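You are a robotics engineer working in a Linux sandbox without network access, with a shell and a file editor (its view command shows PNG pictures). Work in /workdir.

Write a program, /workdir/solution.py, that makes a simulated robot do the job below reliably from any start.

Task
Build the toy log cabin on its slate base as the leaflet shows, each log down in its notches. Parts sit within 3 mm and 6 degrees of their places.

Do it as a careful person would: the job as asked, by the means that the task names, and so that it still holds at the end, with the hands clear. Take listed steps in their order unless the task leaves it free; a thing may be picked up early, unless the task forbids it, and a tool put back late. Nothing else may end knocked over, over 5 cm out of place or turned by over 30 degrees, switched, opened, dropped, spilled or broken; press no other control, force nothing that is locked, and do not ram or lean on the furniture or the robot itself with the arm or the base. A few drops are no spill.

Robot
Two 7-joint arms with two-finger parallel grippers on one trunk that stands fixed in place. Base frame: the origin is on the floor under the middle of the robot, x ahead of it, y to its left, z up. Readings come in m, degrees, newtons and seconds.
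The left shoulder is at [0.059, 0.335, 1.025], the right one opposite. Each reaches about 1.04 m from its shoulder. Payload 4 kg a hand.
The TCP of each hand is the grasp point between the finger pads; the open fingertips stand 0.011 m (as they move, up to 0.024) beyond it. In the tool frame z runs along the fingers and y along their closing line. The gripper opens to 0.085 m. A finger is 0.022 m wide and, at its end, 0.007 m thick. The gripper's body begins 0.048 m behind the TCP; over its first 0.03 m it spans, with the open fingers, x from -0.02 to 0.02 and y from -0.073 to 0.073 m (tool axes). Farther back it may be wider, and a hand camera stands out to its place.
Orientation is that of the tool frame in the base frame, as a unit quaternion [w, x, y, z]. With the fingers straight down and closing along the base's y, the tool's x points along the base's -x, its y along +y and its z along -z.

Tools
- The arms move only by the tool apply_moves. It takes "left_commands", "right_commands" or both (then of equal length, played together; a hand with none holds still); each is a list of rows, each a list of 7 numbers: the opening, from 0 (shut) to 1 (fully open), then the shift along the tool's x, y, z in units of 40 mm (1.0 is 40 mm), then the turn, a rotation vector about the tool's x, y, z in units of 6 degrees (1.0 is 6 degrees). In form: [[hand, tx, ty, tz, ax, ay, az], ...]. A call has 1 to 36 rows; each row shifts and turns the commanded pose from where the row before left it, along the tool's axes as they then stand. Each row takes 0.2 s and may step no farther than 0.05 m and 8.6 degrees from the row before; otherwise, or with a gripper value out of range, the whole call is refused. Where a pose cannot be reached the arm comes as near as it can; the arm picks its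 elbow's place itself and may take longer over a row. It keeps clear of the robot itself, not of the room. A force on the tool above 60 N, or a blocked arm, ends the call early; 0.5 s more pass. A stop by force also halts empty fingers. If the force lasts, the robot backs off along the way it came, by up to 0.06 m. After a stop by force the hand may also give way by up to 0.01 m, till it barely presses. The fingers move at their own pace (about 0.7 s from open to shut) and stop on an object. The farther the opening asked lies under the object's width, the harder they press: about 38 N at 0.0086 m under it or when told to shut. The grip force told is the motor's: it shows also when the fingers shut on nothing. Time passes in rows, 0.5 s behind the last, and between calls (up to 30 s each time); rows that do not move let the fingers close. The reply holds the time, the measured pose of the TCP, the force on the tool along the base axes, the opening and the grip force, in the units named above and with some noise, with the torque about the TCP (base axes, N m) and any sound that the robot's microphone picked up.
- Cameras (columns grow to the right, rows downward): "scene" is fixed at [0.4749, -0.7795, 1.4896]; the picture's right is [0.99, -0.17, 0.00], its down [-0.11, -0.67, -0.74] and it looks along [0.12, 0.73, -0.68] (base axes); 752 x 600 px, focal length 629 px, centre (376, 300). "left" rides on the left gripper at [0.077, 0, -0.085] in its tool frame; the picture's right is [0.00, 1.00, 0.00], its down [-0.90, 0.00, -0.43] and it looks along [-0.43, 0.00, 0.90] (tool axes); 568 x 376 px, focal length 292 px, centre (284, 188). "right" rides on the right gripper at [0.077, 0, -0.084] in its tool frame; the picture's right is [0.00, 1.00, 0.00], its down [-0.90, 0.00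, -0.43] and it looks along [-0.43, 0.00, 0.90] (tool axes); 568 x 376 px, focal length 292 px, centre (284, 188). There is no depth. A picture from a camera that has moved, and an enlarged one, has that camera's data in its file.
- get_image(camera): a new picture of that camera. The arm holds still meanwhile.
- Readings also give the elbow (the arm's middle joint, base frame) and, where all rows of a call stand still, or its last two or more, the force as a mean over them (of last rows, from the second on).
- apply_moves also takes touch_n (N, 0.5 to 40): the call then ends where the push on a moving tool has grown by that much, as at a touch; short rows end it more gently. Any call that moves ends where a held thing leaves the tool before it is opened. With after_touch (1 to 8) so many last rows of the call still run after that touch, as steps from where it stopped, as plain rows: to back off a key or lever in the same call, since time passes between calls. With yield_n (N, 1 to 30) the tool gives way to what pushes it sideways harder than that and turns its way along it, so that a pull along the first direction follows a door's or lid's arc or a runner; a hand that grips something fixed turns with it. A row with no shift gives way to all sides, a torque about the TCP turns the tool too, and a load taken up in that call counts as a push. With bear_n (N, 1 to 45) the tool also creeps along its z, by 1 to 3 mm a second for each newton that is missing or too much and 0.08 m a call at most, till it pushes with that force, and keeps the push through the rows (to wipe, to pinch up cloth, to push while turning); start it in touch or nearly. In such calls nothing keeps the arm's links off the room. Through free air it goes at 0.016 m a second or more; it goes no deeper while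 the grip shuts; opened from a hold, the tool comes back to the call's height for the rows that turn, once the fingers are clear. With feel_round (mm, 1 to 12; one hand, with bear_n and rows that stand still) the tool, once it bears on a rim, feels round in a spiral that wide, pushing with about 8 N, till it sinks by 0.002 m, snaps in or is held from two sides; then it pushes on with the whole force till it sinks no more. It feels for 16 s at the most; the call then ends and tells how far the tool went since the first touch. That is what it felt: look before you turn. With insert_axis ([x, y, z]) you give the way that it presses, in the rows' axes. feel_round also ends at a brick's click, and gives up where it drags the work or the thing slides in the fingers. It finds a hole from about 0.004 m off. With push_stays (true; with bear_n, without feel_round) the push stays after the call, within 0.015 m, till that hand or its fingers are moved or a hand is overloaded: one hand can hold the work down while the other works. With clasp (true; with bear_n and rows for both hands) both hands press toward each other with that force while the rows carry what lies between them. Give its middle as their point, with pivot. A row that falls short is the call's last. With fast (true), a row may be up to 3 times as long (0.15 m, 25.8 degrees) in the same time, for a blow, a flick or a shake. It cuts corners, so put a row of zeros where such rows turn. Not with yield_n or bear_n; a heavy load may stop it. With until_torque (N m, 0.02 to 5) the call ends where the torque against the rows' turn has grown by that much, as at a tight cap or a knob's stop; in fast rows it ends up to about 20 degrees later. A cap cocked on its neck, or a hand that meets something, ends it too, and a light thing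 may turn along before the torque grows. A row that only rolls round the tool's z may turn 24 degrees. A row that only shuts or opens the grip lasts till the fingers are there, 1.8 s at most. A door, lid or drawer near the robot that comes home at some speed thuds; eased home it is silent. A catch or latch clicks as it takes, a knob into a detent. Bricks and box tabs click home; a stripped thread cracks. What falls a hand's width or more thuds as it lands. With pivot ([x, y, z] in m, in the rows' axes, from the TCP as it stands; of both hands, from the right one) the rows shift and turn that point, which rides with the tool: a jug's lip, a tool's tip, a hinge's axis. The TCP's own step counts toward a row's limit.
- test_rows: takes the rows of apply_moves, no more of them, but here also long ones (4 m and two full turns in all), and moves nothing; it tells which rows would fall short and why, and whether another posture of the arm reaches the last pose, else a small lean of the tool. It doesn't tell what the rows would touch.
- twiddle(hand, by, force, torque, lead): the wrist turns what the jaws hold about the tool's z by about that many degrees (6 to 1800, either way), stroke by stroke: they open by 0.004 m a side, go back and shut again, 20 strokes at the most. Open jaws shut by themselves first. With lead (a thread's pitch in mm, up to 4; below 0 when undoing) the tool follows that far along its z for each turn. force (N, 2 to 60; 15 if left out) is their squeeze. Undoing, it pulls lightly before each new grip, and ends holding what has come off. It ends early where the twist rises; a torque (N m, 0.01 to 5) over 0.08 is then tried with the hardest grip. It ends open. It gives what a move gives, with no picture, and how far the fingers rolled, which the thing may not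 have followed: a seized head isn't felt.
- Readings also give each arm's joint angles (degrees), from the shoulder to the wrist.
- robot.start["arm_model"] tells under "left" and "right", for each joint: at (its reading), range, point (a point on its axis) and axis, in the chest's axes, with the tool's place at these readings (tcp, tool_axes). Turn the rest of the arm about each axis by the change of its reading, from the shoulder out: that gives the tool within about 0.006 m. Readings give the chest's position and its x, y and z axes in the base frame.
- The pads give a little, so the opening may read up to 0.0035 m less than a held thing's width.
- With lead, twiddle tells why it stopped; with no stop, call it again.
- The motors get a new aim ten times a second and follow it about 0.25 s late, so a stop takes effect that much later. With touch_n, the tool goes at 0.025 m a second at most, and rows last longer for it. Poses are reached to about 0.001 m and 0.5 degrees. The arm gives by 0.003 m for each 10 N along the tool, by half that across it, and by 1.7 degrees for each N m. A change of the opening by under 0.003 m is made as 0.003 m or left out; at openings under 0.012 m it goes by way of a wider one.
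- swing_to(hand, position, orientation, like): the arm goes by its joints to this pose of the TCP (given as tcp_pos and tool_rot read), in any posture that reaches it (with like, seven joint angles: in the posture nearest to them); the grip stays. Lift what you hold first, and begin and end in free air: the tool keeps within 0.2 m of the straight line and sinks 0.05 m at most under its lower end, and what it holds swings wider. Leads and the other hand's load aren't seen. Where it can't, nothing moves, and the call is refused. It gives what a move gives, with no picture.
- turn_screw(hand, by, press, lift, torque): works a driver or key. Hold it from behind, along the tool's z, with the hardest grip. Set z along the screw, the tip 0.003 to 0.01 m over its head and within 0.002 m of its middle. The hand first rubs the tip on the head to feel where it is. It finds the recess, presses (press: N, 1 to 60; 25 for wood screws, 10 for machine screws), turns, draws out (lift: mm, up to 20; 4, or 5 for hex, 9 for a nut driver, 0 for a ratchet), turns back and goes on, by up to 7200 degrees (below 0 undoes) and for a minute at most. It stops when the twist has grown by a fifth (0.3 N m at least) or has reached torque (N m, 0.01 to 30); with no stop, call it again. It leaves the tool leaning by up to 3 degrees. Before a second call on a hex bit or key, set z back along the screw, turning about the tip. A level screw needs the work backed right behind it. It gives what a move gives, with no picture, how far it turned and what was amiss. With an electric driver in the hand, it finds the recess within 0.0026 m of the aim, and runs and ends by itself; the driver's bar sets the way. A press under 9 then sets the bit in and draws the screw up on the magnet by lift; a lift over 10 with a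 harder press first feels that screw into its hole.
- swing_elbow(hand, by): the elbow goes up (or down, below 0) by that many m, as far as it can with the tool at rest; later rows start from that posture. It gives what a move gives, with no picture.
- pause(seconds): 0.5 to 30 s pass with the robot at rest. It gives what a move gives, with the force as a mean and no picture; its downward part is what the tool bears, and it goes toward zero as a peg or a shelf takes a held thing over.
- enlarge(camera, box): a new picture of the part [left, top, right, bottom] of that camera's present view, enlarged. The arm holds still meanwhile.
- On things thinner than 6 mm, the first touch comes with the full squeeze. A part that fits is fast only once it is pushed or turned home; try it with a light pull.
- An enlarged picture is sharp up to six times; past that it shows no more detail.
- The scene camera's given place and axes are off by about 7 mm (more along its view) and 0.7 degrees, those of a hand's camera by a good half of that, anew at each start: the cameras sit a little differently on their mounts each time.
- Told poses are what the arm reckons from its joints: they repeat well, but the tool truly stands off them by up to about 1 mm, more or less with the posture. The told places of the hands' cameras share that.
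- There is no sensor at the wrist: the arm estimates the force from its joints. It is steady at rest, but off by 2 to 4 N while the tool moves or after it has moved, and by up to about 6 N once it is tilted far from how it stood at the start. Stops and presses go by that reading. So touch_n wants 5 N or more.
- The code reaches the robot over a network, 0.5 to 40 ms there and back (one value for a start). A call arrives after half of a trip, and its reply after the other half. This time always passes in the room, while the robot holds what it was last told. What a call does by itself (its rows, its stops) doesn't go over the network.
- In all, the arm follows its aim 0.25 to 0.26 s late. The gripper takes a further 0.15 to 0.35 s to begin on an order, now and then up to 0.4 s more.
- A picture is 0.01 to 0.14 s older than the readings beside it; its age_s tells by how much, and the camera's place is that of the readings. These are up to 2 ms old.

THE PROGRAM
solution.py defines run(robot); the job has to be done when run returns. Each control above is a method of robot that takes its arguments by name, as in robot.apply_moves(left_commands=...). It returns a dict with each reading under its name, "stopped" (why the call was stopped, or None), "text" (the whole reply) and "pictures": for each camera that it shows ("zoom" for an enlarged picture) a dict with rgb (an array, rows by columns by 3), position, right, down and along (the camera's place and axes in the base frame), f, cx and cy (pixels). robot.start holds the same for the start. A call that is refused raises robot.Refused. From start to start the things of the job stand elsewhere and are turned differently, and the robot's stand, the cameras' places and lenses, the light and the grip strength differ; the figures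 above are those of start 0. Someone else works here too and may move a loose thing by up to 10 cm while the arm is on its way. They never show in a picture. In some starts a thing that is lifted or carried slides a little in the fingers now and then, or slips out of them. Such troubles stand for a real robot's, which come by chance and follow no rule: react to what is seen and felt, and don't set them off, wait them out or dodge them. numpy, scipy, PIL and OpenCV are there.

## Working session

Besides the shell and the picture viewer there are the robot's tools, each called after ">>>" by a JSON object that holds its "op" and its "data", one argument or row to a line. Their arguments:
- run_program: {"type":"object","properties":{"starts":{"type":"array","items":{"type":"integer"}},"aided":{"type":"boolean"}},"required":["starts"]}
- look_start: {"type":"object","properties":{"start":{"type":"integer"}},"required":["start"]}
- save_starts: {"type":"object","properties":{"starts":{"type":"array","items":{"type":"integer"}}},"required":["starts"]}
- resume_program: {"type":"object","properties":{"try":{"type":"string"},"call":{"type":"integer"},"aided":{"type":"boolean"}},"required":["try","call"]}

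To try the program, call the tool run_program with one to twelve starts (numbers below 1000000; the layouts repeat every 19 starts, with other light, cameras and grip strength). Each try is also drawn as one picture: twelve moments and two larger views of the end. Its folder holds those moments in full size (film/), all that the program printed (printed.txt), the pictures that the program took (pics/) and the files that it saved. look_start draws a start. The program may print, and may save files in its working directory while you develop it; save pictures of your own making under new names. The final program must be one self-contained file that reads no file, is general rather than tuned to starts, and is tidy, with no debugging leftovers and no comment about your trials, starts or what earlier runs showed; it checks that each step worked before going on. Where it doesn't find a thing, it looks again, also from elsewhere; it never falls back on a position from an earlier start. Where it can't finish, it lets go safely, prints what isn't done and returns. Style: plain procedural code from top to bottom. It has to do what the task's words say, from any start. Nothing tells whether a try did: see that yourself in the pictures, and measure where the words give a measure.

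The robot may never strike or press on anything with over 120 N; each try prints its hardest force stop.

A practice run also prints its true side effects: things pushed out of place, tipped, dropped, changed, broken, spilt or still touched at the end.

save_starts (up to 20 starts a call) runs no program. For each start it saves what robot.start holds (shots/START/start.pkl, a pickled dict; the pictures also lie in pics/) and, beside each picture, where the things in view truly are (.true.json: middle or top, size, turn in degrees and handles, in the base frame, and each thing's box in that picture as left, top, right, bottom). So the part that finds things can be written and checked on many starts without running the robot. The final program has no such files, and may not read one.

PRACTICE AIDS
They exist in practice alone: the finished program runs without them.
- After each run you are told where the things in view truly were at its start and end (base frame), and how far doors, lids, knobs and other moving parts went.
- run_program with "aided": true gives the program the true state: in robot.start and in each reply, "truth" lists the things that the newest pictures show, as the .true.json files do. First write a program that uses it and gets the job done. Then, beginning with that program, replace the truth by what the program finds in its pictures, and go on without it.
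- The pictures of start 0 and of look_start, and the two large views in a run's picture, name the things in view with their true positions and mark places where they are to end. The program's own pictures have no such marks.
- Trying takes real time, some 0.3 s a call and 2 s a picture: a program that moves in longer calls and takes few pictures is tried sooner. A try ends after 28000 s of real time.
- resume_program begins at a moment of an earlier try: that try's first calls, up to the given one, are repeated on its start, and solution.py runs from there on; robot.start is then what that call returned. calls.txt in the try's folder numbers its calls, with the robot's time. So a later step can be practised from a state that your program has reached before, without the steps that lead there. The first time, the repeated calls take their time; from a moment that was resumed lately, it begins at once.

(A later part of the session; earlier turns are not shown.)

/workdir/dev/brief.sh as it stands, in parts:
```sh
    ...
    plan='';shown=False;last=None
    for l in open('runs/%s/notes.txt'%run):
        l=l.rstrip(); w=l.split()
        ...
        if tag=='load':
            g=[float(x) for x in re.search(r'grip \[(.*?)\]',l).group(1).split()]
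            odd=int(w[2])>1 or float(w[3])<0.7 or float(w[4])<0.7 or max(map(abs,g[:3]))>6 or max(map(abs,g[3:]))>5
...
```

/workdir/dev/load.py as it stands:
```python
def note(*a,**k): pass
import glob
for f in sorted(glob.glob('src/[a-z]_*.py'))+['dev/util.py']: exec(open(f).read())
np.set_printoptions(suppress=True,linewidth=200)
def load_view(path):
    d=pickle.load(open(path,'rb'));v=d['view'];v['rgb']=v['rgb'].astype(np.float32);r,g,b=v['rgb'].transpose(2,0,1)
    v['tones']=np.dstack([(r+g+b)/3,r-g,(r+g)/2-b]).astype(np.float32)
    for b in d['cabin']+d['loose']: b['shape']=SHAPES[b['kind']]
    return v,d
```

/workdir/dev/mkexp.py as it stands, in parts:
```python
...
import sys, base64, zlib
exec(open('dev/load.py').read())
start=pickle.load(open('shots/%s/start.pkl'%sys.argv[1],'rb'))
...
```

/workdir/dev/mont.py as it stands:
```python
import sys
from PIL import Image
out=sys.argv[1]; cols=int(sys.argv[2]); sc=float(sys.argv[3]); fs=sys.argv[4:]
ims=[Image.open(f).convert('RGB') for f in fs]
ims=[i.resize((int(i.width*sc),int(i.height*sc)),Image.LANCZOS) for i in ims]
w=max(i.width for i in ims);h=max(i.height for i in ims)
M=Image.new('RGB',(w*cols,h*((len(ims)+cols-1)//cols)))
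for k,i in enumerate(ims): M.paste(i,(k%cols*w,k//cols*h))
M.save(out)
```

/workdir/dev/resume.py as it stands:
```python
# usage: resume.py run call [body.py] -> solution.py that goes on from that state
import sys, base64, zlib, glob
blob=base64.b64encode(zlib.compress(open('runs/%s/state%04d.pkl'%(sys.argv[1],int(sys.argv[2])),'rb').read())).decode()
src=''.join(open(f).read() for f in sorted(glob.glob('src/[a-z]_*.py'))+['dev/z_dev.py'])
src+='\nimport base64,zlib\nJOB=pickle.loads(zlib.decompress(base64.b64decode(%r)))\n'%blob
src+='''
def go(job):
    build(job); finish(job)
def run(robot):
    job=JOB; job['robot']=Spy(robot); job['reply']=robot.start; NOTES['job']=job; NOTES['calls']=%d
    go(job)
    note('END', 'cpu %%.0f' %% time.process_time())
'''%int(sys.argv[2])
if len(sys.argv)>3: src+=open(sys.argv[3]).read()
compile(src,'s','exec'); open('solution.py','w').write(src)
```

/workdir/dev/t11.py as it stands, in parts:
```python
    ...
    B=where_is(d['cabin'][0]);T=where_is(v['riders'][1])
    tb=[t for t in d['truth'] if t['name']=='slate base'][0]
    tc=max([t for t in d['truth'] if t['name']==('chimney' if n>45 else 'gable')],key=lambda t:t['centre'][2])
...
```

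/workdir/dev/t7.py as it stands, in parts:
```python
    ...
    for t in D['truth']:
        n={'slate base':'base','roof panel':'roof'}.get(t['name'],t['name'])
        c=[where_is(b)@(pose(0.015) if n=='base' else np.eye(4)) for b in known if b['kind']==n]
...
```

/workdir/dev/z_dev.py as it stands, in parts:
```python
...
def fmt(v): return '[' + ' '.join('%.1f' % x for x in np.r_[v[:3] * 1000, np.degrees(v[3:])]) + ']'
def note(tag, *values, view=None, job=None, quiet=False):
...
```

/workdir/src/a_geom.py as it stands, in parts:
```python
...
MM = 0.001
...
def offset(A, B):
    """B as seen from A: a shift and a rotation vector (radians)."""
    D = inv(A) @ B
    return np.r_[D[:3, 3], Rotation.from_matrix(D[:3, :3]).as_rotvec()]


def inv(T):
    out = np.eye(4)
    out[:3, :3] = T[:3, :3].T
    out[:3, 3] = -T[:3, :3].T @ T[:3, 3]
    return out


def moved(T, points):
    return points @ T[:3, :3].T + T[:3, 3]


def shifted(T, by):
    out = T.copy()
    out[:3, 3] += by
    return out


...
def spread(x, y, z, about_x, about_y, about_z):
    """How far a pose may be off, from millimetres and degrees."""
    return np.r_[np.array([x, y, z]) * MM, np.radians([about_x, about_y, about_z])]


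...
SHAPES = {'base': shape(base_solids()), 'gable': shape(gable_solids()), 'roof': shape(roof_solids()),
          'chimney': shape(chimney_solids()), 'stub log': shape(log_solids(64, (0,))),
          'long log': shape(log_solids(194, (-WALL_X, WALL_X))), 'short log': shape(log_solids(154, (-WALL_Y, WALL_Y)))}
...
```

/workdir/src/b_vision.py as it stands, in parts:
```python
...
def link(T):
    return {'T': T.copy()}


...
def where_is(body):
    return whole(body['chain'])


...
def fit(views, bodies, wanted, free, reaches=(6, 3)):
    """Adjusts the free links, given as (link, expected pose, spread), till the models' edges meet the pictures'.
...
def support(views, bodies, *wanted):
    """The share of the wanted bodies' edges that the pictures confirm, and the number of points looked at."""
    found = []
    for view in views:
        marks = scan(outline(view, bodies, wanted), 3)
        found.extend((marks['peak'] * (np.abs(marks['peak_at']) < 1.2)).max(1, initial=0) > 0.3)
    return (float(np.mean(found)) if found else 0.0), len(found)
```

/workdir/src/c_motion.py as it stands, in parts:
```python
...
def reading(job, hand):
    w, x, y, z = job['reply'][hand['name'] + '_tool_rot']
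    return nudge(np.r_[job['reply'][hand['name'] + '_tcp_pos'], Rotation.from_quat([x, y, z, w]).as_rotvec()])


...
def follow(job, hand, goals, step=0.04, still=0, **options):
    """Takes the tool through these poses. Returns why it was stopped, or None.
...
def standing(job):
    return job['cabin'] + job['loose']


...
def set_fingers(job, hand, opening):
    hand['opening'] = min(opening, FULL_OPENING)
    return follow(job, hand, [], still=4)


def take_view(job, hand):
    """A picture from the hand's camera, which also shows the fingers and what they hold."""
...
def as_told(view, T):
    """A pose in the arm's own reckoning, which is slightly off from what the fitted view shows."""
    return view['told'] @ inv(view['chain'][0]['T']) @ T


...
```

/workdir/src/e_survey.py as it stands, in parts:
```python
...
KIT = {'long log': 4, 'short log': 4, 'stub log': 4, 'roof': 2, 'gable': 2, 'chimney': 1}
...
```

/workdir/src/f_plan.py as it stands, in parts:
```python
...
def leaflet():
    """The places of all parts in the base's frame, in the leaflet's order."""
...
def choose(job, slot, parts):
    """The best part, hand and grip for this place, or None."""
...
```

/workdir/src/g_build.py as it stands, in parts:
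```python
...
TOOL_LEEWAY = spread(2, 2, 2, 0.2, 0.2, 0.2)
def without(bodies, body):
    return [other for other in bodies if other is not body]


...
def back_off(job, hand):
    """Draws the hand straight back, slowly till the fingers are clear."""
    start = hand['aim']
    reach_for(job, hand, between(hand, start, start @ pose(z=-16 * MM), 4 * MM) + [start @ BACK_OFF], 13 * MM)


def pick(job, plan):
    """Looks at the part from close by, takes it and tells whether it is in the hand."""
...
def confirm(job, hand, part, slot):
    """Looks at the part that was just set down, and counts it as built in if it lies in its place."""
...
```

```bash
cd /workdir && cat > dev/t21.py <<'E'
exec(open('dev/load.py').read())
import re
names={'gable':'gable','chimney':'chimney','roof':'roof panel'}
rows=[]
for run in sys.argv[1:]:
    L=[l for l in open('runs/%s/notes.txt'%run) if '~' not in l]
    last=None
    for i,l in enumerate(L):
        w=l.split()
        if w[1] in('touch','slide','press','centre'): last=re.search(r'\[(.*?)\]',l).group(1)
        if w[1]=='eased': eased=l[l.index('['):].strip()
        if w[1]=='PLAN': hand=[x for x in w if x in('left','right')][-1:] 
        if w[1]=='confirm':
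            name=re.search(r'seat (.*) \[',L[i-1]).group(1); seat=L[i-1][L[i-1].index('['):].strip()
            v,d=load_view('runs/%s/v%03d.pkl'%(run,int(w[-1][1:])))
            slot=[s for s in leaflet() if s['name']==name][0]
            base=where_is(d['cabin'][0]); sl=[t for t in d['truth'] if t['name']=='slate base']
            goal=base@slot['T']; pts=SHAPES[slot['kind']]['points']; mid=moved(goal,(pts.min(0)+pts.max(0))/2)
            c=[t for t in d['truth'] if t['name']==names.get(slot['kind'],slot['kind']) and np.linalg.norm(t['centre']-mid)<0.012]
            tr=(np.array(c[0]['centre'])-mid)@goal[:3,:3]*1e3 if c else np.full(3,np.nan)
            est=np.array([float(x) for x in seat[1:-1].split()]); h=np.array([float(x) for x in last.split()])
            rows.append((slot['kind'],*h[:2],*est[:2],*tr[:2]))
            if slot['kind']=='roof' or np.hypot(*est[:2])>1.9 or np.hypot(*tr[:2])>1.9: print(run[4:],name,hand,'held',h,'seen',est[:3],'true',tr.round(1),eased)
for k in KIT:
    a=np.array([r[1:] for r in rows if r[0]==k]); a=a[~np.isnan(a).any(1)]
    print(k,len(a),'rms held',np.sqrt((a[:,:2]**2).mean(0)).round(2),'seen',np.sqrt((a[:,2:4]**2).mean(0)).round(2),'true',np.sqrt((a[:,4:]**2).mean(0)).round(2),'mean true',a[:,4:].mean(0).round(2),'seen-true',np.sqrt(((a[:,2:4]-a[:,4:])**2).mean(0)).round(2),'held-true',np.sqrt(((a[:,:2]-a[:,4:])**2).mean(0)).round(2))
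E
python3 dev/t21.py 014_start{1,2,4,5,6,7,8,9,10,11,12,13} | cut -c1-220
```

```text
start1 upper right stub log ['right'] held [ 0.8  0.5 -0.9] seen [1.3 1.2 0.1] true [0.4 2.2 0.2] [-0.1 0.1 0.0 0.1 0.0 -0.0] [-0.5, 0.4, 1.8]
start1 back roof ['right'] held [-0.7  0.8  0.9] seen [-1.3 -2.7  0.5] true [nan nan nan] [0.2 0.3 0.3 0.1 -0.1 -0.1] [0.9, 0.4, -0.9]
start2 upper left stub log ['left'] held [-0.5  0.1 -0.1] seen [-1.5 -1.3  0.6] true [-0.2  0.2  0.1] [0.1 0.4 0.4 0.2 -0.1 0.0] [-0.9, -0.3, -0.2]
start2 upper right short log ['right'] held [-0.7  1.1  0.6] seen [-1.6  1.6  0.4] true [-0.7  0.2  0.1] [0.3 0.2 0.1 0.2 -0.1 -0.0] [-0.6, 2.3, 2.7]
start2 stone chimney ['right'] held [ 0.1 -0.7  0.4] seen [-0.3  0.7 -0. ] true [0.1 2.4 0. ] [-0.2 0.1 0.4 0.1 0.1 0.0] [-0.9, 0.1, 0.2]
start2 back roof ['right'] held [-0.5 -0.  -1.2] seen [-0.5  2.7 -0.3] true [nan nan nan] [-0.3 -0.0 0.3 -0.0 0.1 -0.0] [-0.5, 1.7, 0.7]
start4 right gable ['right'] held [1.1 0.4 0.2] seen [1.8 0.8 0.4] true [ 2.1 -0.4 -0.3] [0.0 -0.3 0.2 -0.2 -0.2 -0.0] [0.4, 1.8, 0.8]
start4 stone chimney ['right'] held [ 0.9 -0.6 -0.5] seen [-0.1  0.6 -0. ] true [2.1 0.4 0.1] [-0.3 -0.1 0.1 0.1 0.1 0.0] [-1.4, 1.8, -0.4]
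start4 back roof ['right'] held [-1.4 -0.1 -0.3] seen [0.5 0.  0.9] true [nan nan nan] [-0.1 -0.0 0.0 0.0 0.0 0.0] [0.0, 0.4, 1.9]
start4 front roof ['right'] held [-0.8 -0.2 -0.2] seen [-0.3 -2.3 -0.3] true [nan nan nan] [0.0 0.5 0.4 0.3 -0.1 0.0] [0.2, 1.3, -0.1]
start6 back roof ['right'] held [-0.7  0.   0.7] seen [-0.8  0.1 -0.2] true [nan nan nan] [-0.7 0.2 0.2 -0.2 0.3 -0.0] [1.2, -0.8, 0.0]
start6 front roof ['right'] held [-0.3 -0.  -0. ] seen [ 1.2 -1.   0.6] true [nan nan nan] [0.1 0.2 0.4 0.3 -0.2 -0.1] [0.0, 1.0, -0.9]
start7 back roof ['right'] held [-0.5  0.1 -0. ] seen [ 0.9 -0.1  0. ] true [nan nan nan] [-1.1 -0.5 0.7 0.0 0.2 0.0] [-0.7, -0.4, -0.9]
start7 front roof ['right'] held [-0.7  0.2  0.2] seen [ 0.1  0.8 -0.2] true [nan nan nan] [-0.1 -0.0 0.3 0.1 -0.4 -0.0] [-1.6, -0.9, -1.9]
start8 upper left stub log ['left'] held [ 1.1 -0.1 -1.2] seen [ 1.9 -0.4  0.6] true [ 0.6  0.7 -0.2] [0.1 0.4 0.4 0.2 0.0 -0.1] [0.2, 0.6, -0.6]
start8 upper left short log ['left'] held [-0.5 -0.5  0.3] seen [-1.2 -1.7  0.2] true [-0.1  0.1 -0.2] [0.2 0.0 0.7 0.0 -0.1 0.0] [-1.6, 0.3, 0.9]
start9 upper left short log ['left'] held [-0.9  0.7  0.2] seen [-2.3  1.5  0.1] true [-1.9  0.9  0.4] [-0.2 0.0 0.2 0.1 0.1 0.0] [0.0, -0.1, -0.7]
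start10 top back long log ['left'] held [-0.4  0.7  0.2] seen [-1.7  1.2  0.4] true [-0.6  0.7 -0.4] [-0.1 -0.3 0.3 -0.1 0.0 -0.1] [0.1, -0.1, 0.8]
start10 right gable ['right'] held [ 0.8 -0.3 -0.7] seen [1.8 0.7 0.2] true [ 1.2 -0.9 -0.9] [0.0 0.0 0.0 0.0 0.0 0.0] [-1.2, 0.2, -0.5]
start10 back roof ['right'] held [-1.7 -0.1  1. ] seen [-0.3  2.3  1.3] true [nan nan nan] [2.0 0.7 -0.4 0.2 -0.7 0.1] [0.2, -0.5, 4.4]
start11 upper left stub log ['left'] held [-1.  -0.3 -0.6] seen [-2.  -0.3  0.1] true [-1.  -0.3  0.8] [0.0 0.1 0.5 0.0 0.0 0.0] [-0.9, -1.1, 0.0]
start11 back roof ['right'] held [-2.   0.7  0.8] seen [-2.6  2.1 -1.2] true [nan nan nan] [2.6 0.4 0.7 0.2 -0.9 -0.4] [-2.0, -2.9, 1.0]
start12 top back long log ['left'] held [-1.  -0.3 -0.5] seen [-1.9  0.8  0.2] true [-2.3  0.1 -0. ] [-0.0 0.2 0.5 0.2 -0.0 -0.2] [0.3, -0.6, -0.7]
start12 right gable ['right'] held [ 1.   0.5 -0.7] seen [ 1.6  1.4 -0.1] true [ 1.1  2.  -0.5] [-0.0 0.5 0.9 -0.0 0.1 0.0] [3.2, -2.1, 0.4]
start13 upper left short log ['left'] held [-0.6  0.8  0.6] seen [-1.2  1.5 -0.1] true [-0.5  1.3 -0.5] [0.1 0.0 -0.0 0.0 0.0 0.0] [2.5, 0.3, 0.1]
start13 right gable ['right'] held [-0.3 -1.4  0.7] seen [-0.6 -0.   0.8] true [-0.2 -1.9 -1. ] [-0.0 0.1 -0.0 0.0 0.0 0.0] [0.7, -0.2, -0.5]
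start13 back roof ['right'] held [-0.4 -0.4 -1.3] seen [-0.1  1.3 -0.2] true [nan nan nan] [-0.4 -0.0 0.4 -0.0 0.1 -0.0] [-0.3, -0.2, 0.8]
start13 front roof ['right'] held [-0.5  0.6 -0.3] seen [ 1.  -2.8  0.3] true [nan nan nan] [0.7 1.3 1.6 0.1 -0.1 -0.0] [0.9, -1.1, -0.8]
long log 42 rms held [0.56 0.46] seen [0.93 0.69] true [0.86 0.69] mean true [0.03 0.33] seen-true [0.95 0.77] held-true [0.84 0.63]
short log 45 rms held [0.54 0.46] seen [0.92 0.96] true [0.75 0.58] mean true [ 0.28 -0.1 ] seen-true [0.8  1.01] held-true [0.51 0.64]
stub log 46 rms held [0.47 0.44] seen [0.77 0.76] true [0.54 0.74] mean true [0.17 0.52] seen-true [0.89 0.69] held-true [0.56 0.73]
roof 0 rms held [nan nan] seen [nan nan] true [nan nan] mean true [nan nan] seen-true [nan nan] held-true [nan nan]
gable 18 rms held [0.58 0.56] seen [0.99 0.9 ] true [1.04 0.84] mean true [ 0.19 -0.2 ] seen-true [0.59 1.26] held-true [0.73 0.71]
chimney 9 rms held [0.79 1.46] seen [0.69 0.55] true [1.01 1.05] mean true [0.52 0.76] seen-true [1.46 0.96] held-true [1.01 2.27]/workdir/dev/t21.py:26: RuntimeWarning: Mean of empty slice.
  print(k,len(a),'rms held',np.sqrt((a[:,:2]**2).mean(0)).round(2),'seen',np.sqrt((a[:,2:4]**2).mean(0)).round(2),'true',np.sqrt((a[:,4:]**2).mean(0)).round(2),'mean true',a[:,4:].mean(0).round(2),'seen-true',np.sqrt(((a[:,2:4]-a[:,4:])**2).mean(0)).round(2),'held-true',np.sqrt(((a[:,:2]-a[:,4:])**2).mean(0)).round(2))
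numpy/_core/_methods.py:136: RuntimeWarning: invalid value encountered in divide
  ret = um.true_divide(
```

```bash
cd /workdir && grep -E 'mounts' runs/014_start*/notes.txt | cut -c10-140; grep -v '~' runs/014_start8/notes.txt | grep -E 'seat|confirm|load' | head -33 | cut -c1-130; python3 dev/mont.py dev/m.png 2 1.0 runs/014_start8/v026.jpg runs/014_start8/v027.jpg
```

```text
start1/notes.txt:   0 mounts [-0.6 3.1 5.7 -0.2 -0.1 0.0] [2.4 -0.9 8.3 0.3 -0.1 -0.1] 
start10/notes.txt:   0 mounts [1.7 0.8 -6.7 0.3 0.1 -0.0] [-5.0 0.4 1.1 0.1 0.1 0.2] 
start11/notes.txt:   0 mounts [-1.4 1.5 -1.8 0.1 -0.2 -0.0] [-4.8 0.4 -8.5 -0.2 0.1 0.2] 
start12/notes.txt:   0 mounts [-1.6 -1.5 -13.4 0.0 0.4 0.1] [4.0 0.1 0.7 0.2 -0.2 -0.1] 
start13/notes.txt:   0 mounts [-1.0 0.8 -4.8 -0.1 0.4 0.3] [-0.2 -4.4 0.8 0.2 -0.3 0.3] 
start2/notes.txt:   0 mounts [-3.9 3.5 3.2 -0.1 -0.1 -0.1] [1.5 -0.2 3.9 0.2 -0.5 -0.6] 
start4/notes.txt:   0 mounts [1.7 1.4 -4.1 -0.4 0.1 0.2] [-2.5 1.4 -3.8 -0.2 0.1 0.3] 
start5/notes.txt:   0 mounts [-1.4 -2.0 -0.4 -0.6 -0.1 -0.5] [0.7 -1.8 0.8 -0.2 0.0 -0.2] 
start6/notes.txt:   0 mounts [-3.1 -0.2 -2.8 0.2 -0.2 0.2] [-3.2 1.6 7.8 -0.1 -0.1 0.4] 
start7/notes.txt:   0 mounts [-1.0 3.1 -3.5 -0.4 0.1 0.3] [-1.0 1.1 -0.6 0.4 0.2 -0.2] 
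start8/notes.txt:   0 mounts [1.3 -0.8 -3.6 0.3 -0.4 0.1] [0.4 3.6 0.1 -0.2 -0.1 -0.0] 
start9/notes.txt:   0 mounts [3.5 -0.4 -5.8 -0.6 -0.1 0.2] [4.8 -2.3 -6.0 -0.6 -0.0 0.2] 
  95 load 1 0.92 0.93 tool [-0.1 -0.6 -0.2 0.0 -0.1 -0.1] grip [0.5 0.2 -0.3 0.1 -0.4 0.4] #2
 105 seat lower back long log [0.5 -0.4 0.2 0.1 -0.1 0.1] 
 105 confirm 0.94 #3
 118 load 1 0.83 0.92 tool [-0.2 -0.0 0.1 0.1 -0.1 -0.0] grip [0.0 -0.5 -2.2 0.0 0.0 0.2] #5
 126 seat lower left stub log [0.7 0.2 0.6 0.0 -0.0 -0.0] 
 126 confirm 0.95 #6
 137 load 1 0.81 0.90 tool [0.6 0.3 -0.2 0.0 -0.1 0.0] grip [-0.0 -0.6 -1.5 -0.6 0.1 0.4] #8
 148 seat lower right stub log [0.6 -0.4 0.9 0.2 0.0 -0.0] 
 148 confirm 0.94 #9
 164 load 21 0.76 0.94 tool [-0.1 0.1 0.2 0.1 -0.1 -0.0] grip [0.4 -0.1 -1.6 -1.1 -0.3 0.2] #11
 173 seat lower left short log [-0.4 -1.0 0.2 0.1 -0.1 0.3] 
 173 confirm 0.90 #12
 194 load 1 0.88 0.98 tool [-1.1 0.0 0.2 0.1 -0.0 0.0] grip [-0.7 -0.2 -0.4 0.1 0.2 -0.1] #14
 202 seat lower right short log [-0.7 -1.2 0.2 0.2 -0.0 -0.1] 
 202 confirm 0.84 #15
 222 load 1 0.85 0.91 tool [0.4 -0.3 0.1 0.1 -0.1 -0.0] grip [0.2 -0.1 0.6 -1.1 -0.0 0.2] #17
 231 seat upper back long log [1.2 -0.3 0.2 0.1 -0.3 -0.0] 
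 231 confirm 0.88 #18
 245 load 1 0.84 0.90 tool [-0.1 -0.3 0.0 -0.1 -0.0 -0.1] grip [0.0 -0.3 -2.1 -1.0 -0.0 0.5] #20
 254 seat upper left stub log [1.9 -0.4 0.6 0.2 0.1 -0.1] 
 254 confirm 0.96 #21
 270 load 1 0.85 0.92 tool [-1.2 0.3 0.2 0.0 -0.1 -0.0] grip [-0.0 -1.1 -2.0 -0.5 0.0 -0.2] #23
 282 seat upper right stub log [1.1 0.4 0.3 0.0 -0.1 -0.3] 
 282 confirm 0.99 #24
 302 load 1 0.79 0.92 tool [0.4 0.4 -0.4 0.2 -0.0 0.1] grip [0.4 -0.1 0.2 -1.3 0.7 -0.1] #26
 312 seat upper left short log [-1.2 -1.7 0.2 0.3 -0.2 0.7] 
 312 confirm 0.84 #27
 332 load 1 0.89 0.93 tool [-1.1 0.2 0.4 0.0 -0.1 0.0] grip [-0.1 -0.2 -0.9 -0.2 0.4 -0.7] #29
 341 seat upper right short log [-0.2 -1.4 0.0 0.2 0.1 0.2] 
 341 confirm 0.90 #30
 361 load 1 0.85 0.88 tool [0.3 -0.6 -0.2 0.1 -0.1 -0.0] grip [-0.3 -0.0 -0.2 0.2 0.7 0.2] #32
 381 seat top back long log [1.2 -0.9 2.2 -0.0 0.0 1.4] 
 381 confirm 0.75 #33
```

View /workdir/dev/m.png

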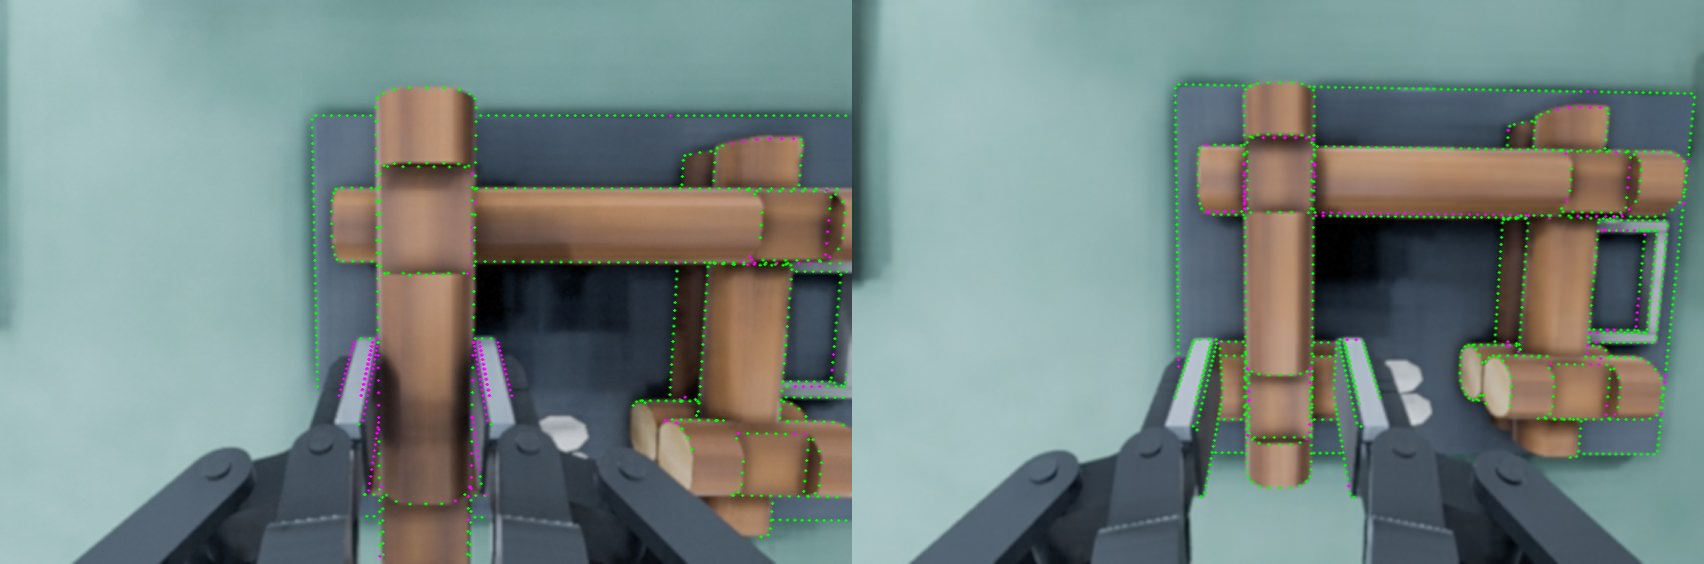

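```bash
cd /workdir && sed -i "s|            goal=base@slot\['T'\];|            if sl: base=shifted(base,sl[0]['centre']-moved(base,np.array([0.015,0,-0.002])))\n            goal=base@slot['T'];|" dev/t21.py && python3 dev/t21.py 014_start{1,2,4,5,6,7,8,9,10,11,12,13} 2>/dev/null | grep -v 'roof \[' | cut -c1-170; grep -v '~' runs/014_start8/notes.txt | awk '$1>=361 && $1<=381' | cut -c1-120;  grep -v '~' runs/014_start10/notes.txt | awk '$1>=499 && $1<=532' | cut -c1-130; grep -v '~' runs/014_start11/notes.txt | awk '$1>=505 && $1<=540' | cut -c1-130
```

```text
start1 upper right stub log ['right'] held [ 0.8  0.5 -0.9] seen [1.3 1.2 0.1] true [ 1.1  2.3 -0. ] [-0.1 0.1 0.0 0.1 0.0 -0.0] [-0.5, 0.4, 1.8]
start2 upper back long log ['left'] held [0.6 0.4 0.5] seen [-1.2 -0.7  0.7] true [-1.8 -0.5  0. ] [-0.1 -0.3 0.4 -0.2 -0.0 0.1] [0.6, -0.5, -1.4]
start2 upper left stub log ['left'] held [-0.5  0.1 -0.1] seen [-1.5 -1.3  0.6] true [-1.6 -1.   0. ] [0.1 0.4 0.4 0.2 -0.1 0.0] [-0.9, -0.3, -0.2]
start2 upper right stub log ['left'] held [ 0.2  0.7 -0.6] seen [-1.2 -1.4  0.3] true [-1.8 -1.1 -0. ] [0.1 0.2 0.4 0.1 -0.0 -0.1] [-0.1, 0.2, 0.1]
start2 upper right short log ['right'] held [-0.7  1.1  0.6] seen [-1.6  1.6  0.4] true [-1.8  1.5 -0. ] [0.3 0.2 0.1 0.2 -0.1 -0.0] [-0.6, 2.3, 2.7]
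start2 top back long log ['left'] held [-0.1  0.3  0.5] seen [-1.3  0.1  0.5] true [-1.9  0.5  0. ] [0.0 -0.0 0.7 0.0 0.0 0.0] [-0.9, 0.1, -0.4]
start2 left gable ['right'] held [-0.1 -0.9  0.1] seen [-1.5  0.2  0.6] true [-2.6  0.2 -0.5] [0.3 0.0 0.9 0.1 -0.1 -0.0] [0.4, 1.8, 0.8]
start2 right gable ['right'] held [0.4 0.4 0.5] seen [-0.7  1.  -0.1] true [-1.8  1.5 -0.5] [0.0 -0.2 0.6 0.0 0.0 0.0] [0.1, 0.4, 1.6]
start4 lower left short log ['left'] held [ 0.6  0.1 -0. ] seen [ 0.9  1.  -0. ] true [1.3 1.4 0. ] [-0.2 0.2 0.3 0.1 0.0 -0.1] [-0.6, 0.6, -0.4]
start4 upper left stub log ['left'] held [-0.5  0.4 -0.6] seen [-1.1  1.1  0. ] true [-1.8  2.1  0. ] [0.0 0.2 0.5 0.1 -0.1 0.0] [-1.4, 0.0, 0.2]
start4 upper right stub log ['right'] held [-0.6  0.3 -0.7] seen [-0.6  1.5  0.2] true [-1.3  1.9 -0. ] [-0.7 -0.3 0.6 -0.0 0.2 -0.1] [-0.9, 0.5, 0.7]
start4 upper left short log ['left'] held [-0.2  0.2  0.1] seen [0.3 0.6 0.2] true [1.3 1.4 0. ] [0.4 0.0 0.4 -0.1 -0.0 -0.1] [-1.4, 0.8, -0.2]
start4 upper right short log ['right'] held [ 0.7  0.1 -0.4] seen [1.2 0.9 0. ] true [ 2.  1. -0.] [0.3 0.0 0.7 0.0 0.0 0.0] [0.7, 0.9, 2.3]
start4 left gable ['right'] held [-0.2 -0.4 -0.6] seen [0.3 0.7 0.3] true [ 1.3  1.4 -0.5] [0.1 -0.4 0.4 -0.1 -0.0 -0.1] [0.8, 2.0, 1.0]
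start4 right gable ['right'] held [1.1 0.4 0.2] seen [1.8 0.8 0.4] true [ 3.   1.1 -0.5] [0.0 -0.3 0.2 -0.2 -0.2 -0.0] [0.4, 1.8, 0.8]
start6 top front long log ['left'] held [-0.5  0.  -0.2] seen [-0.6 -0.7  0.2] true [-1.1 -2.   0. ] [0.2 -0.3 0.2 0.0 0.0 0.0] [-1.3, -0.7, -1.1]
start6 left gable ['right'] held [ 0.3  0.4 -1. ] seen [-0.2  0.6  0.4] true [-1.8  1.2 -0.5] [-1.8 -0.1 0.4 -0.1 0.4 0.1] [0.5, 1.4, -0.8]
start6 right gable ['right'] held [-0.9  0.5 -0.1] seen [-1.4  0.8  0.2] true [-2.6  1.6 -0.5] [-0.3 -0.3 0.3 -0.2 -0.1 -0.0] [-1.2, -1.6, 0.1]
start6 stone chimney ['right'] held [-0.3 -1.4 -0.1] seen [-0.9  0.8  0. ] true [-1.9 -0.3 -0.1] [0.3 -0.1 0.3 0.2 -0.1 -0.1] [-1.3, 0.8, -1.1]
start8 lower right short log ['right'] held [ 0.2  0.4 -0.5] seen [-0.7 -1.2  0.2] true [-1.5 -1.5 -0. ] [0.3 0.2 0.5 0.1 -0.2 0.1] [-1.1, -0.2, 1.1]
start8 upper left stub log ['left'] held [ 1.1 -0.1 -1.2] seen [ 1.9 -0.4  0.6] true [ 1.5 -0.7 -0. ] [0.1 0.4 0.4 0.2 0.0 -0.1] [0.2, 0.6, -0.6]
start8 upper left short log ['left'] held [-0.5 -0.5  0.3] seen [-1.2 -1.7  0.2] true [-1.5 -0.7  0. ] [0.2 0.0 0.7 0.0 -0.1 0.0] [-1.6, 0.3, 0.9]
start9 lower right stub log ['left'] held [ 0.2  0.3 -0.4] seen [-0.5 -0.7  0.2] true [-1.3 -1.4 -0. ] [-0.0 0.1 -0.0 0.1 0.0 -0.0] [-0.4, -1.3, 1.6]
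start9 lower right short log ['right'] held [-0.4  0.6  0.1] seen [-1.2  1.1  0.2] true [-1.3  1.8 -0. ] [0.3 0.0 0.3 0.0 -0.1 -0.0] [-0.8, -1.2, 0.8]
start9 upper back long log ['left'] held [-1.  -0.7  0.3] seen [-1.5 -1.   0.2] true [-2.4 -1.2  0. ] [0.0 -0.3 0.2 -0.2 -0.0 -0.0] [0.4, 0.0, -1.3]
start9 upper left short log ['left'] held [-0.9  0.7  0.2] seen [-2.3  1.5  0.1] true [-3.3  2.   0. ] [-0.2 0.0 0.2 0.1 0.1 0.0] [0.0, -0.1, -0.7]
start10 upper right stub log ['right'] held [ 1.   0.8 -0.1] seen [-0.1  1.7  0.3] true [ 0.3  1.9 -0. ] [0.5 0.3 1.0 0.0 0.0 0.0] [-0.7, -0.9, 1.0]
start10 top back long log ['left'] held [-0.4  0.7  0.2] seen [-1.7  1.2  0.4] true [-1.2  1.1  0. ] [-0.1 -0.3 0.3 -0.1 0.0 -0.1] [0.1, -0.1, 0.8]
start10 right gable ['right'] held [ 0.8 -0.3 -0.7] seen [1.8 0.7 0.2] true [ 1.5 -0.3 -0.5] [0.0 0.0 0.0 0.0 0.0 0.0] [-1.2, 0.2, -0.5]
start11 upper left stub log ['left'] held [-1.  -0.3 -0.6] seen [-2.  -0.3  0.1] true [-1.7 -0.5  0. ] [0.0 0.1 0.5 0.0 0.0 0.0] [-0.9, -1.1, 0.0]
start12 top back long log ['left'] held [-1.  -0.3 -0.5] seen [-1.9  0.8  0.2] true [-1.8  0.1 -0. ] [-0.0 0.2 0.5 0.2 -0.0 -0.2] [0.3, -0.6, -0.7]
start12 right gable ['right'] held [ 1.   0.5 -0.7] seen [ 1.6  1.4 -0.1] true [ 1.2  1.5 -0.5] [-0.0 0.5 0.9 -0.0 0.1 0.0] [3.2, -2.1, 0.4]
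start13 upper back long log ['left'] held [-0.7 -0.7  0.2] seen [-1.3 -1.3  0.5] true [-1.8 -1.  -0. ] [-0.1 -0.2 0.3 -0.0 0.1 0.2] [0.7, -0.3, -0.6]
start13 upper left short log ['left'] held [-0.6  0.8  0.6] seen [-1.2  1.5 -0.1] true [-1.1  2.1  0. ] [0.1 0.0 -0.0 0.0 0.0 0.0] [2.5, 0.3, 0.1]
long log 42 rms held [0.56 0.46] seen [0.93 0.69] true [1.09 0.77] mean true [-0.49  0.01] seen-true [0.5  0.49] held-true [0.97 0.75]
short log 45 rms held [0.54 0.46] seen [0.92 0.96] true [1.1  1.05] mean true [-0.09  0.38] seen-true [0.51 0.46] held-true [0.94 0.92]
stub log 46 rms held [0.47 0.44] seen [0.77 0.76] true [0.95 0.95] mean true [-0.31  0.12] seen-true [0.49 0.46] held-true [0.92 1.02]
roof 0 rms held [nan nan] seen [nan nan] true [nan nan] mean true [nan nan] seen-true [nan nan] held-true [nan nan]
gable 18 rms held [0.58 0.56] seen [0.99 0.9 ] true [1.54 0.92] mean true [0.03 0.44] seen-true [0.9  0.73] held-true [1.26 0.89]
chimney 9 rms held [0.79 1.46] seen [0.69 0.55] true [0.91 0.83] mean true [-0.12  0.6 ] seen-true [0.96 0.83] held-true [1.16 2.09]
 361 load 1 0.85 0.88 tool [0.3 -0.6 -0.2 0.1 -0.1 -0.0] grip [-0.3 -0.0 -0.2 0.2 0.7 0.2] #32
 365 ready [-0.1 -0.9 10.1] [13.7, 67.0, -15.9, 32.4, 7.7, 71.3, 75.4] 
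 366 touch [-0.2 -0.2  3.3] [-1.1, 2.4, 1.8] 
 370 press [ 0.3 -0.1  3.1] [-1.7, 2.4, 8.0] 
 371 press [0.6 0.2 3. ] [-1.5, 3.1, 11.0] 
 373 press [0.8 0.6 2.6] [-2.4, 3.7, 13.9] 
 375 press [0.7 1.5 0.5] [-1.6, 2.8, 13.2] 
 376 centre [1.8 0.6 0.4] [0.0, 1.2, 12.7] 
 377 eased [0.6 1.2 0.5 0.8 -0.3 -0.2] [-1.2, 2.1, 1.5] 
 381 seat top back long log [1.2 -0.9 2.2 -0.0 0.0 1.4] 
 381 confirm 0.75 #33
 499 seat stone chimney [-0.8 0.2 0.2 -0.1 -0.3 0.7] 
 499 confirm 0.99 #45
 499 PLAN back roof right 5.7 [6. 6. 6.] [ 0.87 -0.36  0.77 49.95 -2.33 -2.68] [ 0.75  0.07  0.89 21.19  5.92 15.6 ] 
 504 pre 0.92 tool [0.0 -0.2 -0.4 0.0 0.0 0.0] part [-0.0 -0.0 -0.0 0.0 -0.0 -0.0] #46
 510 grip 0.012 [1.1, -2.3, 2.8] [1.2 -0.6 0.3 0.1 -0.1 -0.6] 
 515 load 1 0.92 0.97 tool [-0.7 -0.0 0.4 0.0 -0.0 -0.0] grip [1.6 -0.2 -0.8 0.0 0.2 0.2] #47
 518 ready [-0.9  0.1  9.6] [33.4, 64.5, 6.3, 29.2, 0.2, 65.4, -14.8] 
 519 touch [-1.6 -0.1  2.5] [-0.5, -0.5, 3.7] 
 523 press [-1.6 -0.4  1.6] [0.6, -1.0, 8.2] 
 524 press [-2.3 -0.2  1.3] [2.2, -0.4, 10.0] 
 526 press [-2.6 -0.6  0.7] [3.7, 0.0, 12.7] 
 528 centre [-1.7 -0.1  1. ] [0.7, -2.0, 13.3] 
 528 eased [2.0 0.7 -0.4 0.2 -0.7 0.1] [0.2, -0.5, 4.4] 
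 532 seat back roof [-0.3 2.3 1.3 -0.7 -3.5 1.0] 
 532 confirm 0.91 #48
 505 seat stone chimney [-0.7 0.8 0.2 0.1 -0.1 0.2] 
 505 confirm 0.96 #45
 505 PLAN back roof right 14.2 [6. 6. 6.] [  0.83  -0.38   0.77  52.96 -14.85 -15.66] [ 0.78  0.06  0.89 26.88  2.55  5.41] 
 510 pre 0.95 tool [0.6 0.7 0.1 0.0 0.1 0.0] part [0.0 -0.0 -0.0 0.0 -0.0 -0.0] #46
 515 grip 0.0119 [-2.4, -2.6, 2.1] [0.1 -0.5 0.9 0.1 0.1 -0.2] 
 520 load 1 0.94 0.95 tool [1.9 -2.5 -0.8 -0.0 0.1 0.1] grip [0.2 -0.0 -0.3 0.1 0.4 -0.0] #47
 525 ready [-1.1  0.1 10.1] [32.5, 64.1, -0.4, 32.9, 14.1, 59.3, -31.7] 
 526 touch [-1.9 -0.2  2.4] [0.1, -0.7, 3.3] 
 529 press [-3.1 -0.1  1.7] [1.2, -0.7, 7.5] 
 531 press [-3.6 -0.1  1.2] [1.9, -1.3, 9.7] 
 533 press [-3.9  0.1  0.9] [4.0, 0.3, 10.3] 
 535 centre [-2.   0.7  0.8] [-1.5, -2.2, 13.6] 
 536 eased [2.6 0.4 0.7 0.2 -0.9 -0.4] [-2.0, -2.9, 1.0] 
 540 seat back roof [-2.6 2.1 -1.2 -0.7 -0.2 0.3] 
 540 confirm 0.95 #48
```

```bash
cd /workdir && grep STATE runs/014_start2/notes.txt | sed -n '6p;16p'; cat > dev/x_stage.py <<'E'
CUR={}
def probe(job,hand,tag):
    part=CUR['part']; slot=CUR['slot']; base=job['cabin'][0]
    load=hand['load']; hand['load']=None
    view=take_view(job,hand); hand['load']=load
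    seat=link(slot['T']@CUR['turn']); b={'kind':part['kind'],'shape':part['shape'],'chain':[base['chain'][0],seat]}
    allb=[x for x in standing(job) if x is not part]
    fit([view],allb+[b],allb,[(view['chain'][0],view['told'],TOOL_LEEWAY)],(9,5))
    fit([view],allb+[b],allb+[b],[(view['chain'][0],view['told'],TOOL_LEEWAY),(seat,seat['T'],spread(2,2,0.7,1,1,2))],(9,5,2))
    sh=support([view],allb+[b],b)[0]
    e=offset(slot['T'],seat['T']@CUR['turn'])
    h=offset(where_is(base)@slot['T'],view['chain'][0]['T']@hand['grip']['T']@CUR['turn'])
    h0=offset(as_told(CUR['view'],where_is(base)@slot['T']),view['told']@hand['grip']['T']@CUR['turn'])
    view['riders']=view['riders'][:1]+[b]
    note('PROBE',tag,'%.2f'%sh,'seen',fmt(e),'held',fmt(h0),'tool',fmt(offset(view['told'],view['chain'][0]['T'])),job['reply'][hand['name']+'_contact_force'],view=view,job=job)
_ml=measure_load
def measure_load(job,hand):
    CUR['view']=_ml(job,hand); return CUR['view']
_sd=set_down
def set_down(job,hand,slot,turn):
    CUR.update(part=hand['load'],slot=slot,turn=turn)
    return _sd(job,hand,slot,turn)
_wi=work_in
def work_in(job,hand,goal,turn):
    r=_wi(job,hand,goal,turn); probe(job,hand,'down'); return r
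def let_go(job, hand):
    part = hand['load']
    probe(job,hand,'centred')
    part['chain'] = [link(reading(job, hand) @ hand['grip']['T'])]
    follow(job, hand, [shifted(hand['aim'], (reading(job, hand) - hand['aim'])[:3, 3] * [0.7, 0.7, 1] + [0, 0, 0.8 * MM])])
    probe(job,hand,'eased')
    set_fingers(job, hand, hand['size'] + 7 * MM)
    probe(job,hand,'open')
    hand['load'] = None
    job['loose'].append(part)
    back_off(job, hand)
    probe(job,hand,'back')
def go(job):
    for slot in [s for s in job['slots'] if not s['part']][:COUNT]:
        plan = choose(job, slot, [part for part in job['loose'] if part['kind'] == slot['kind']])
        note('PLAN', slot['name'], plan['hand']['name'], *plan['note'], job=job)
        if pick(job, plan) and set_down(job, plan['hand'], slot, plan['turn']):
            let_go(job, plan['hand']); confirm(job, plan['hand'], plan['part'], slot)
            if not slot['part']:
                part=plan['part']; job['loose']=without(job['loose'],part); job['cabin'].append(part); part['chain']=[job['cabin'][0]['chain'][0],link(inv(where_is(job['cabin'][0]))@where_is(part))]
COUNT=12
E
ls runs/014_start2/state*
```

```text
 255 ~STATE upper back long log call 123
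 522 ~STATE back roof call 279
runs/014_start2/state0028.pkl
runs/014_start2/state0042.pkl
runs/014_start2/state0056.pkl
runs/014_start2/state0071.pkl
runs/014_start2/state0106.pkl
runs/014_start2/state0123.pkl
runs/014_start2/state0137.pkl
runs/014_start2/state0151.pkl
runs/014_start2/state0164.pkl
runs/014_start2/state0178.pkl
runs/014_start2/state0194.pkl
runs/014_start2/state0212.pkl
runs/014_start2/state0228.pkl
runs/014_start2/state0246.pkl
runs/014_start2/state0260.pkl
runs/014_start2/state0279.pkl
```

```bash
cd /workdir && sed -n 123p runs/014_start2/calls.txt && python3 dev/resume.py 014_start2 123 dev/x_stage.py
```

```text
123 254.8 s get_image
```

>>> {"op": "resume_program", "data": {
  "try": "014_start2",
  "call": 123
}}

```text
start 2: the program ran to its end; ended at 638 s after 266 calls; force stops 0; side effects: none; picture: runs/015_start2/film.png
truly, at the start (base frame, m): slate base middle [0.709, 0.046, 0.754], turned -96.0 degrees; long log middle [0.812, 0.434, 0.752], turned 0.0 degrees; stub log middle [0.539, 0.178, 0.752], turned -83.0 degrees; stub log middle [0.533, 0.081, 0.752], turned -94.0 degrees; short log middle [0.557, 0.318, 0.752], turned -88.0 degrees; short log middle [0.61, 0.308, 0.752], turned -93.0 degrees; long log middle [0.79, 0.353, 0.752], turned 12.0 degrees; stub log middle [0.552, -0.001, 0.752], turned -81.0 degrees; stub log middle [0.545, -0.093, 0.752], turned -82.0 degrees; short log middle [0.529, -0.254, 0.752], turned -86.0 degrees; short log middle [0.614, -0.253, 0.752], turned -96.0 degrees; long log middle [0.756, 0.276, 0.752], turned 4.0 degrees; long log middle [0.759, 0.22, 0.752], turned -1.0 degrees; gable middle [0.791, -0.13, 0.768], turned -6.0 degrees; gable middle [0.769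, -0.227, 0.768], turned 3.0 degrees; chimney middle [0.564, -0.446, 0.811], turned 9.0 degrees
truly, at the end (base frame, m): slate base middle [0.709, 0.046, 0.754], turned -96.0 degrees; long log middle [0.667, 0.066, 0.816], turned 84.0 degrees; stub log middle [0.673, 0.131, 0.768], turned -96.0 degrees; stub log middle [0.673, 0.131, 0.792], turned -96.0 degrees; short log middle [0.717, 0.127, 0.78], turned -6.0 degrees; short log middle [0.718, 0.126, 0.804], turned -6.0 degrees; long log middle [0.757, 0.056, 0.816], turned -96.0 degrees; short log middle [0.705, -0.003, 0.804], turned -6.0 degrees; short log middle [0.704, -0.003, 0.78], turned 174.0 degrees; long log middle [0.756, 0.058, 0.792], turned -96.0 degrees; long log middle [0.755, 0.057, 0.768], turned -96.0 degrees; gable middle [0.719, 0.126, 0.844], turned -6.0 degrees; gable middle [0.707, -0.004, 0.844], turned -7.0 degrees; chimney middle [0.701, -0.04, 0.827], turned -96.0 degrees; roof panel middle [0.67, 0.065, 0.862], turned -98.0 degrees; roof panel middle [0.753, 0.059, 0.861], turned -95.0 degrees
```

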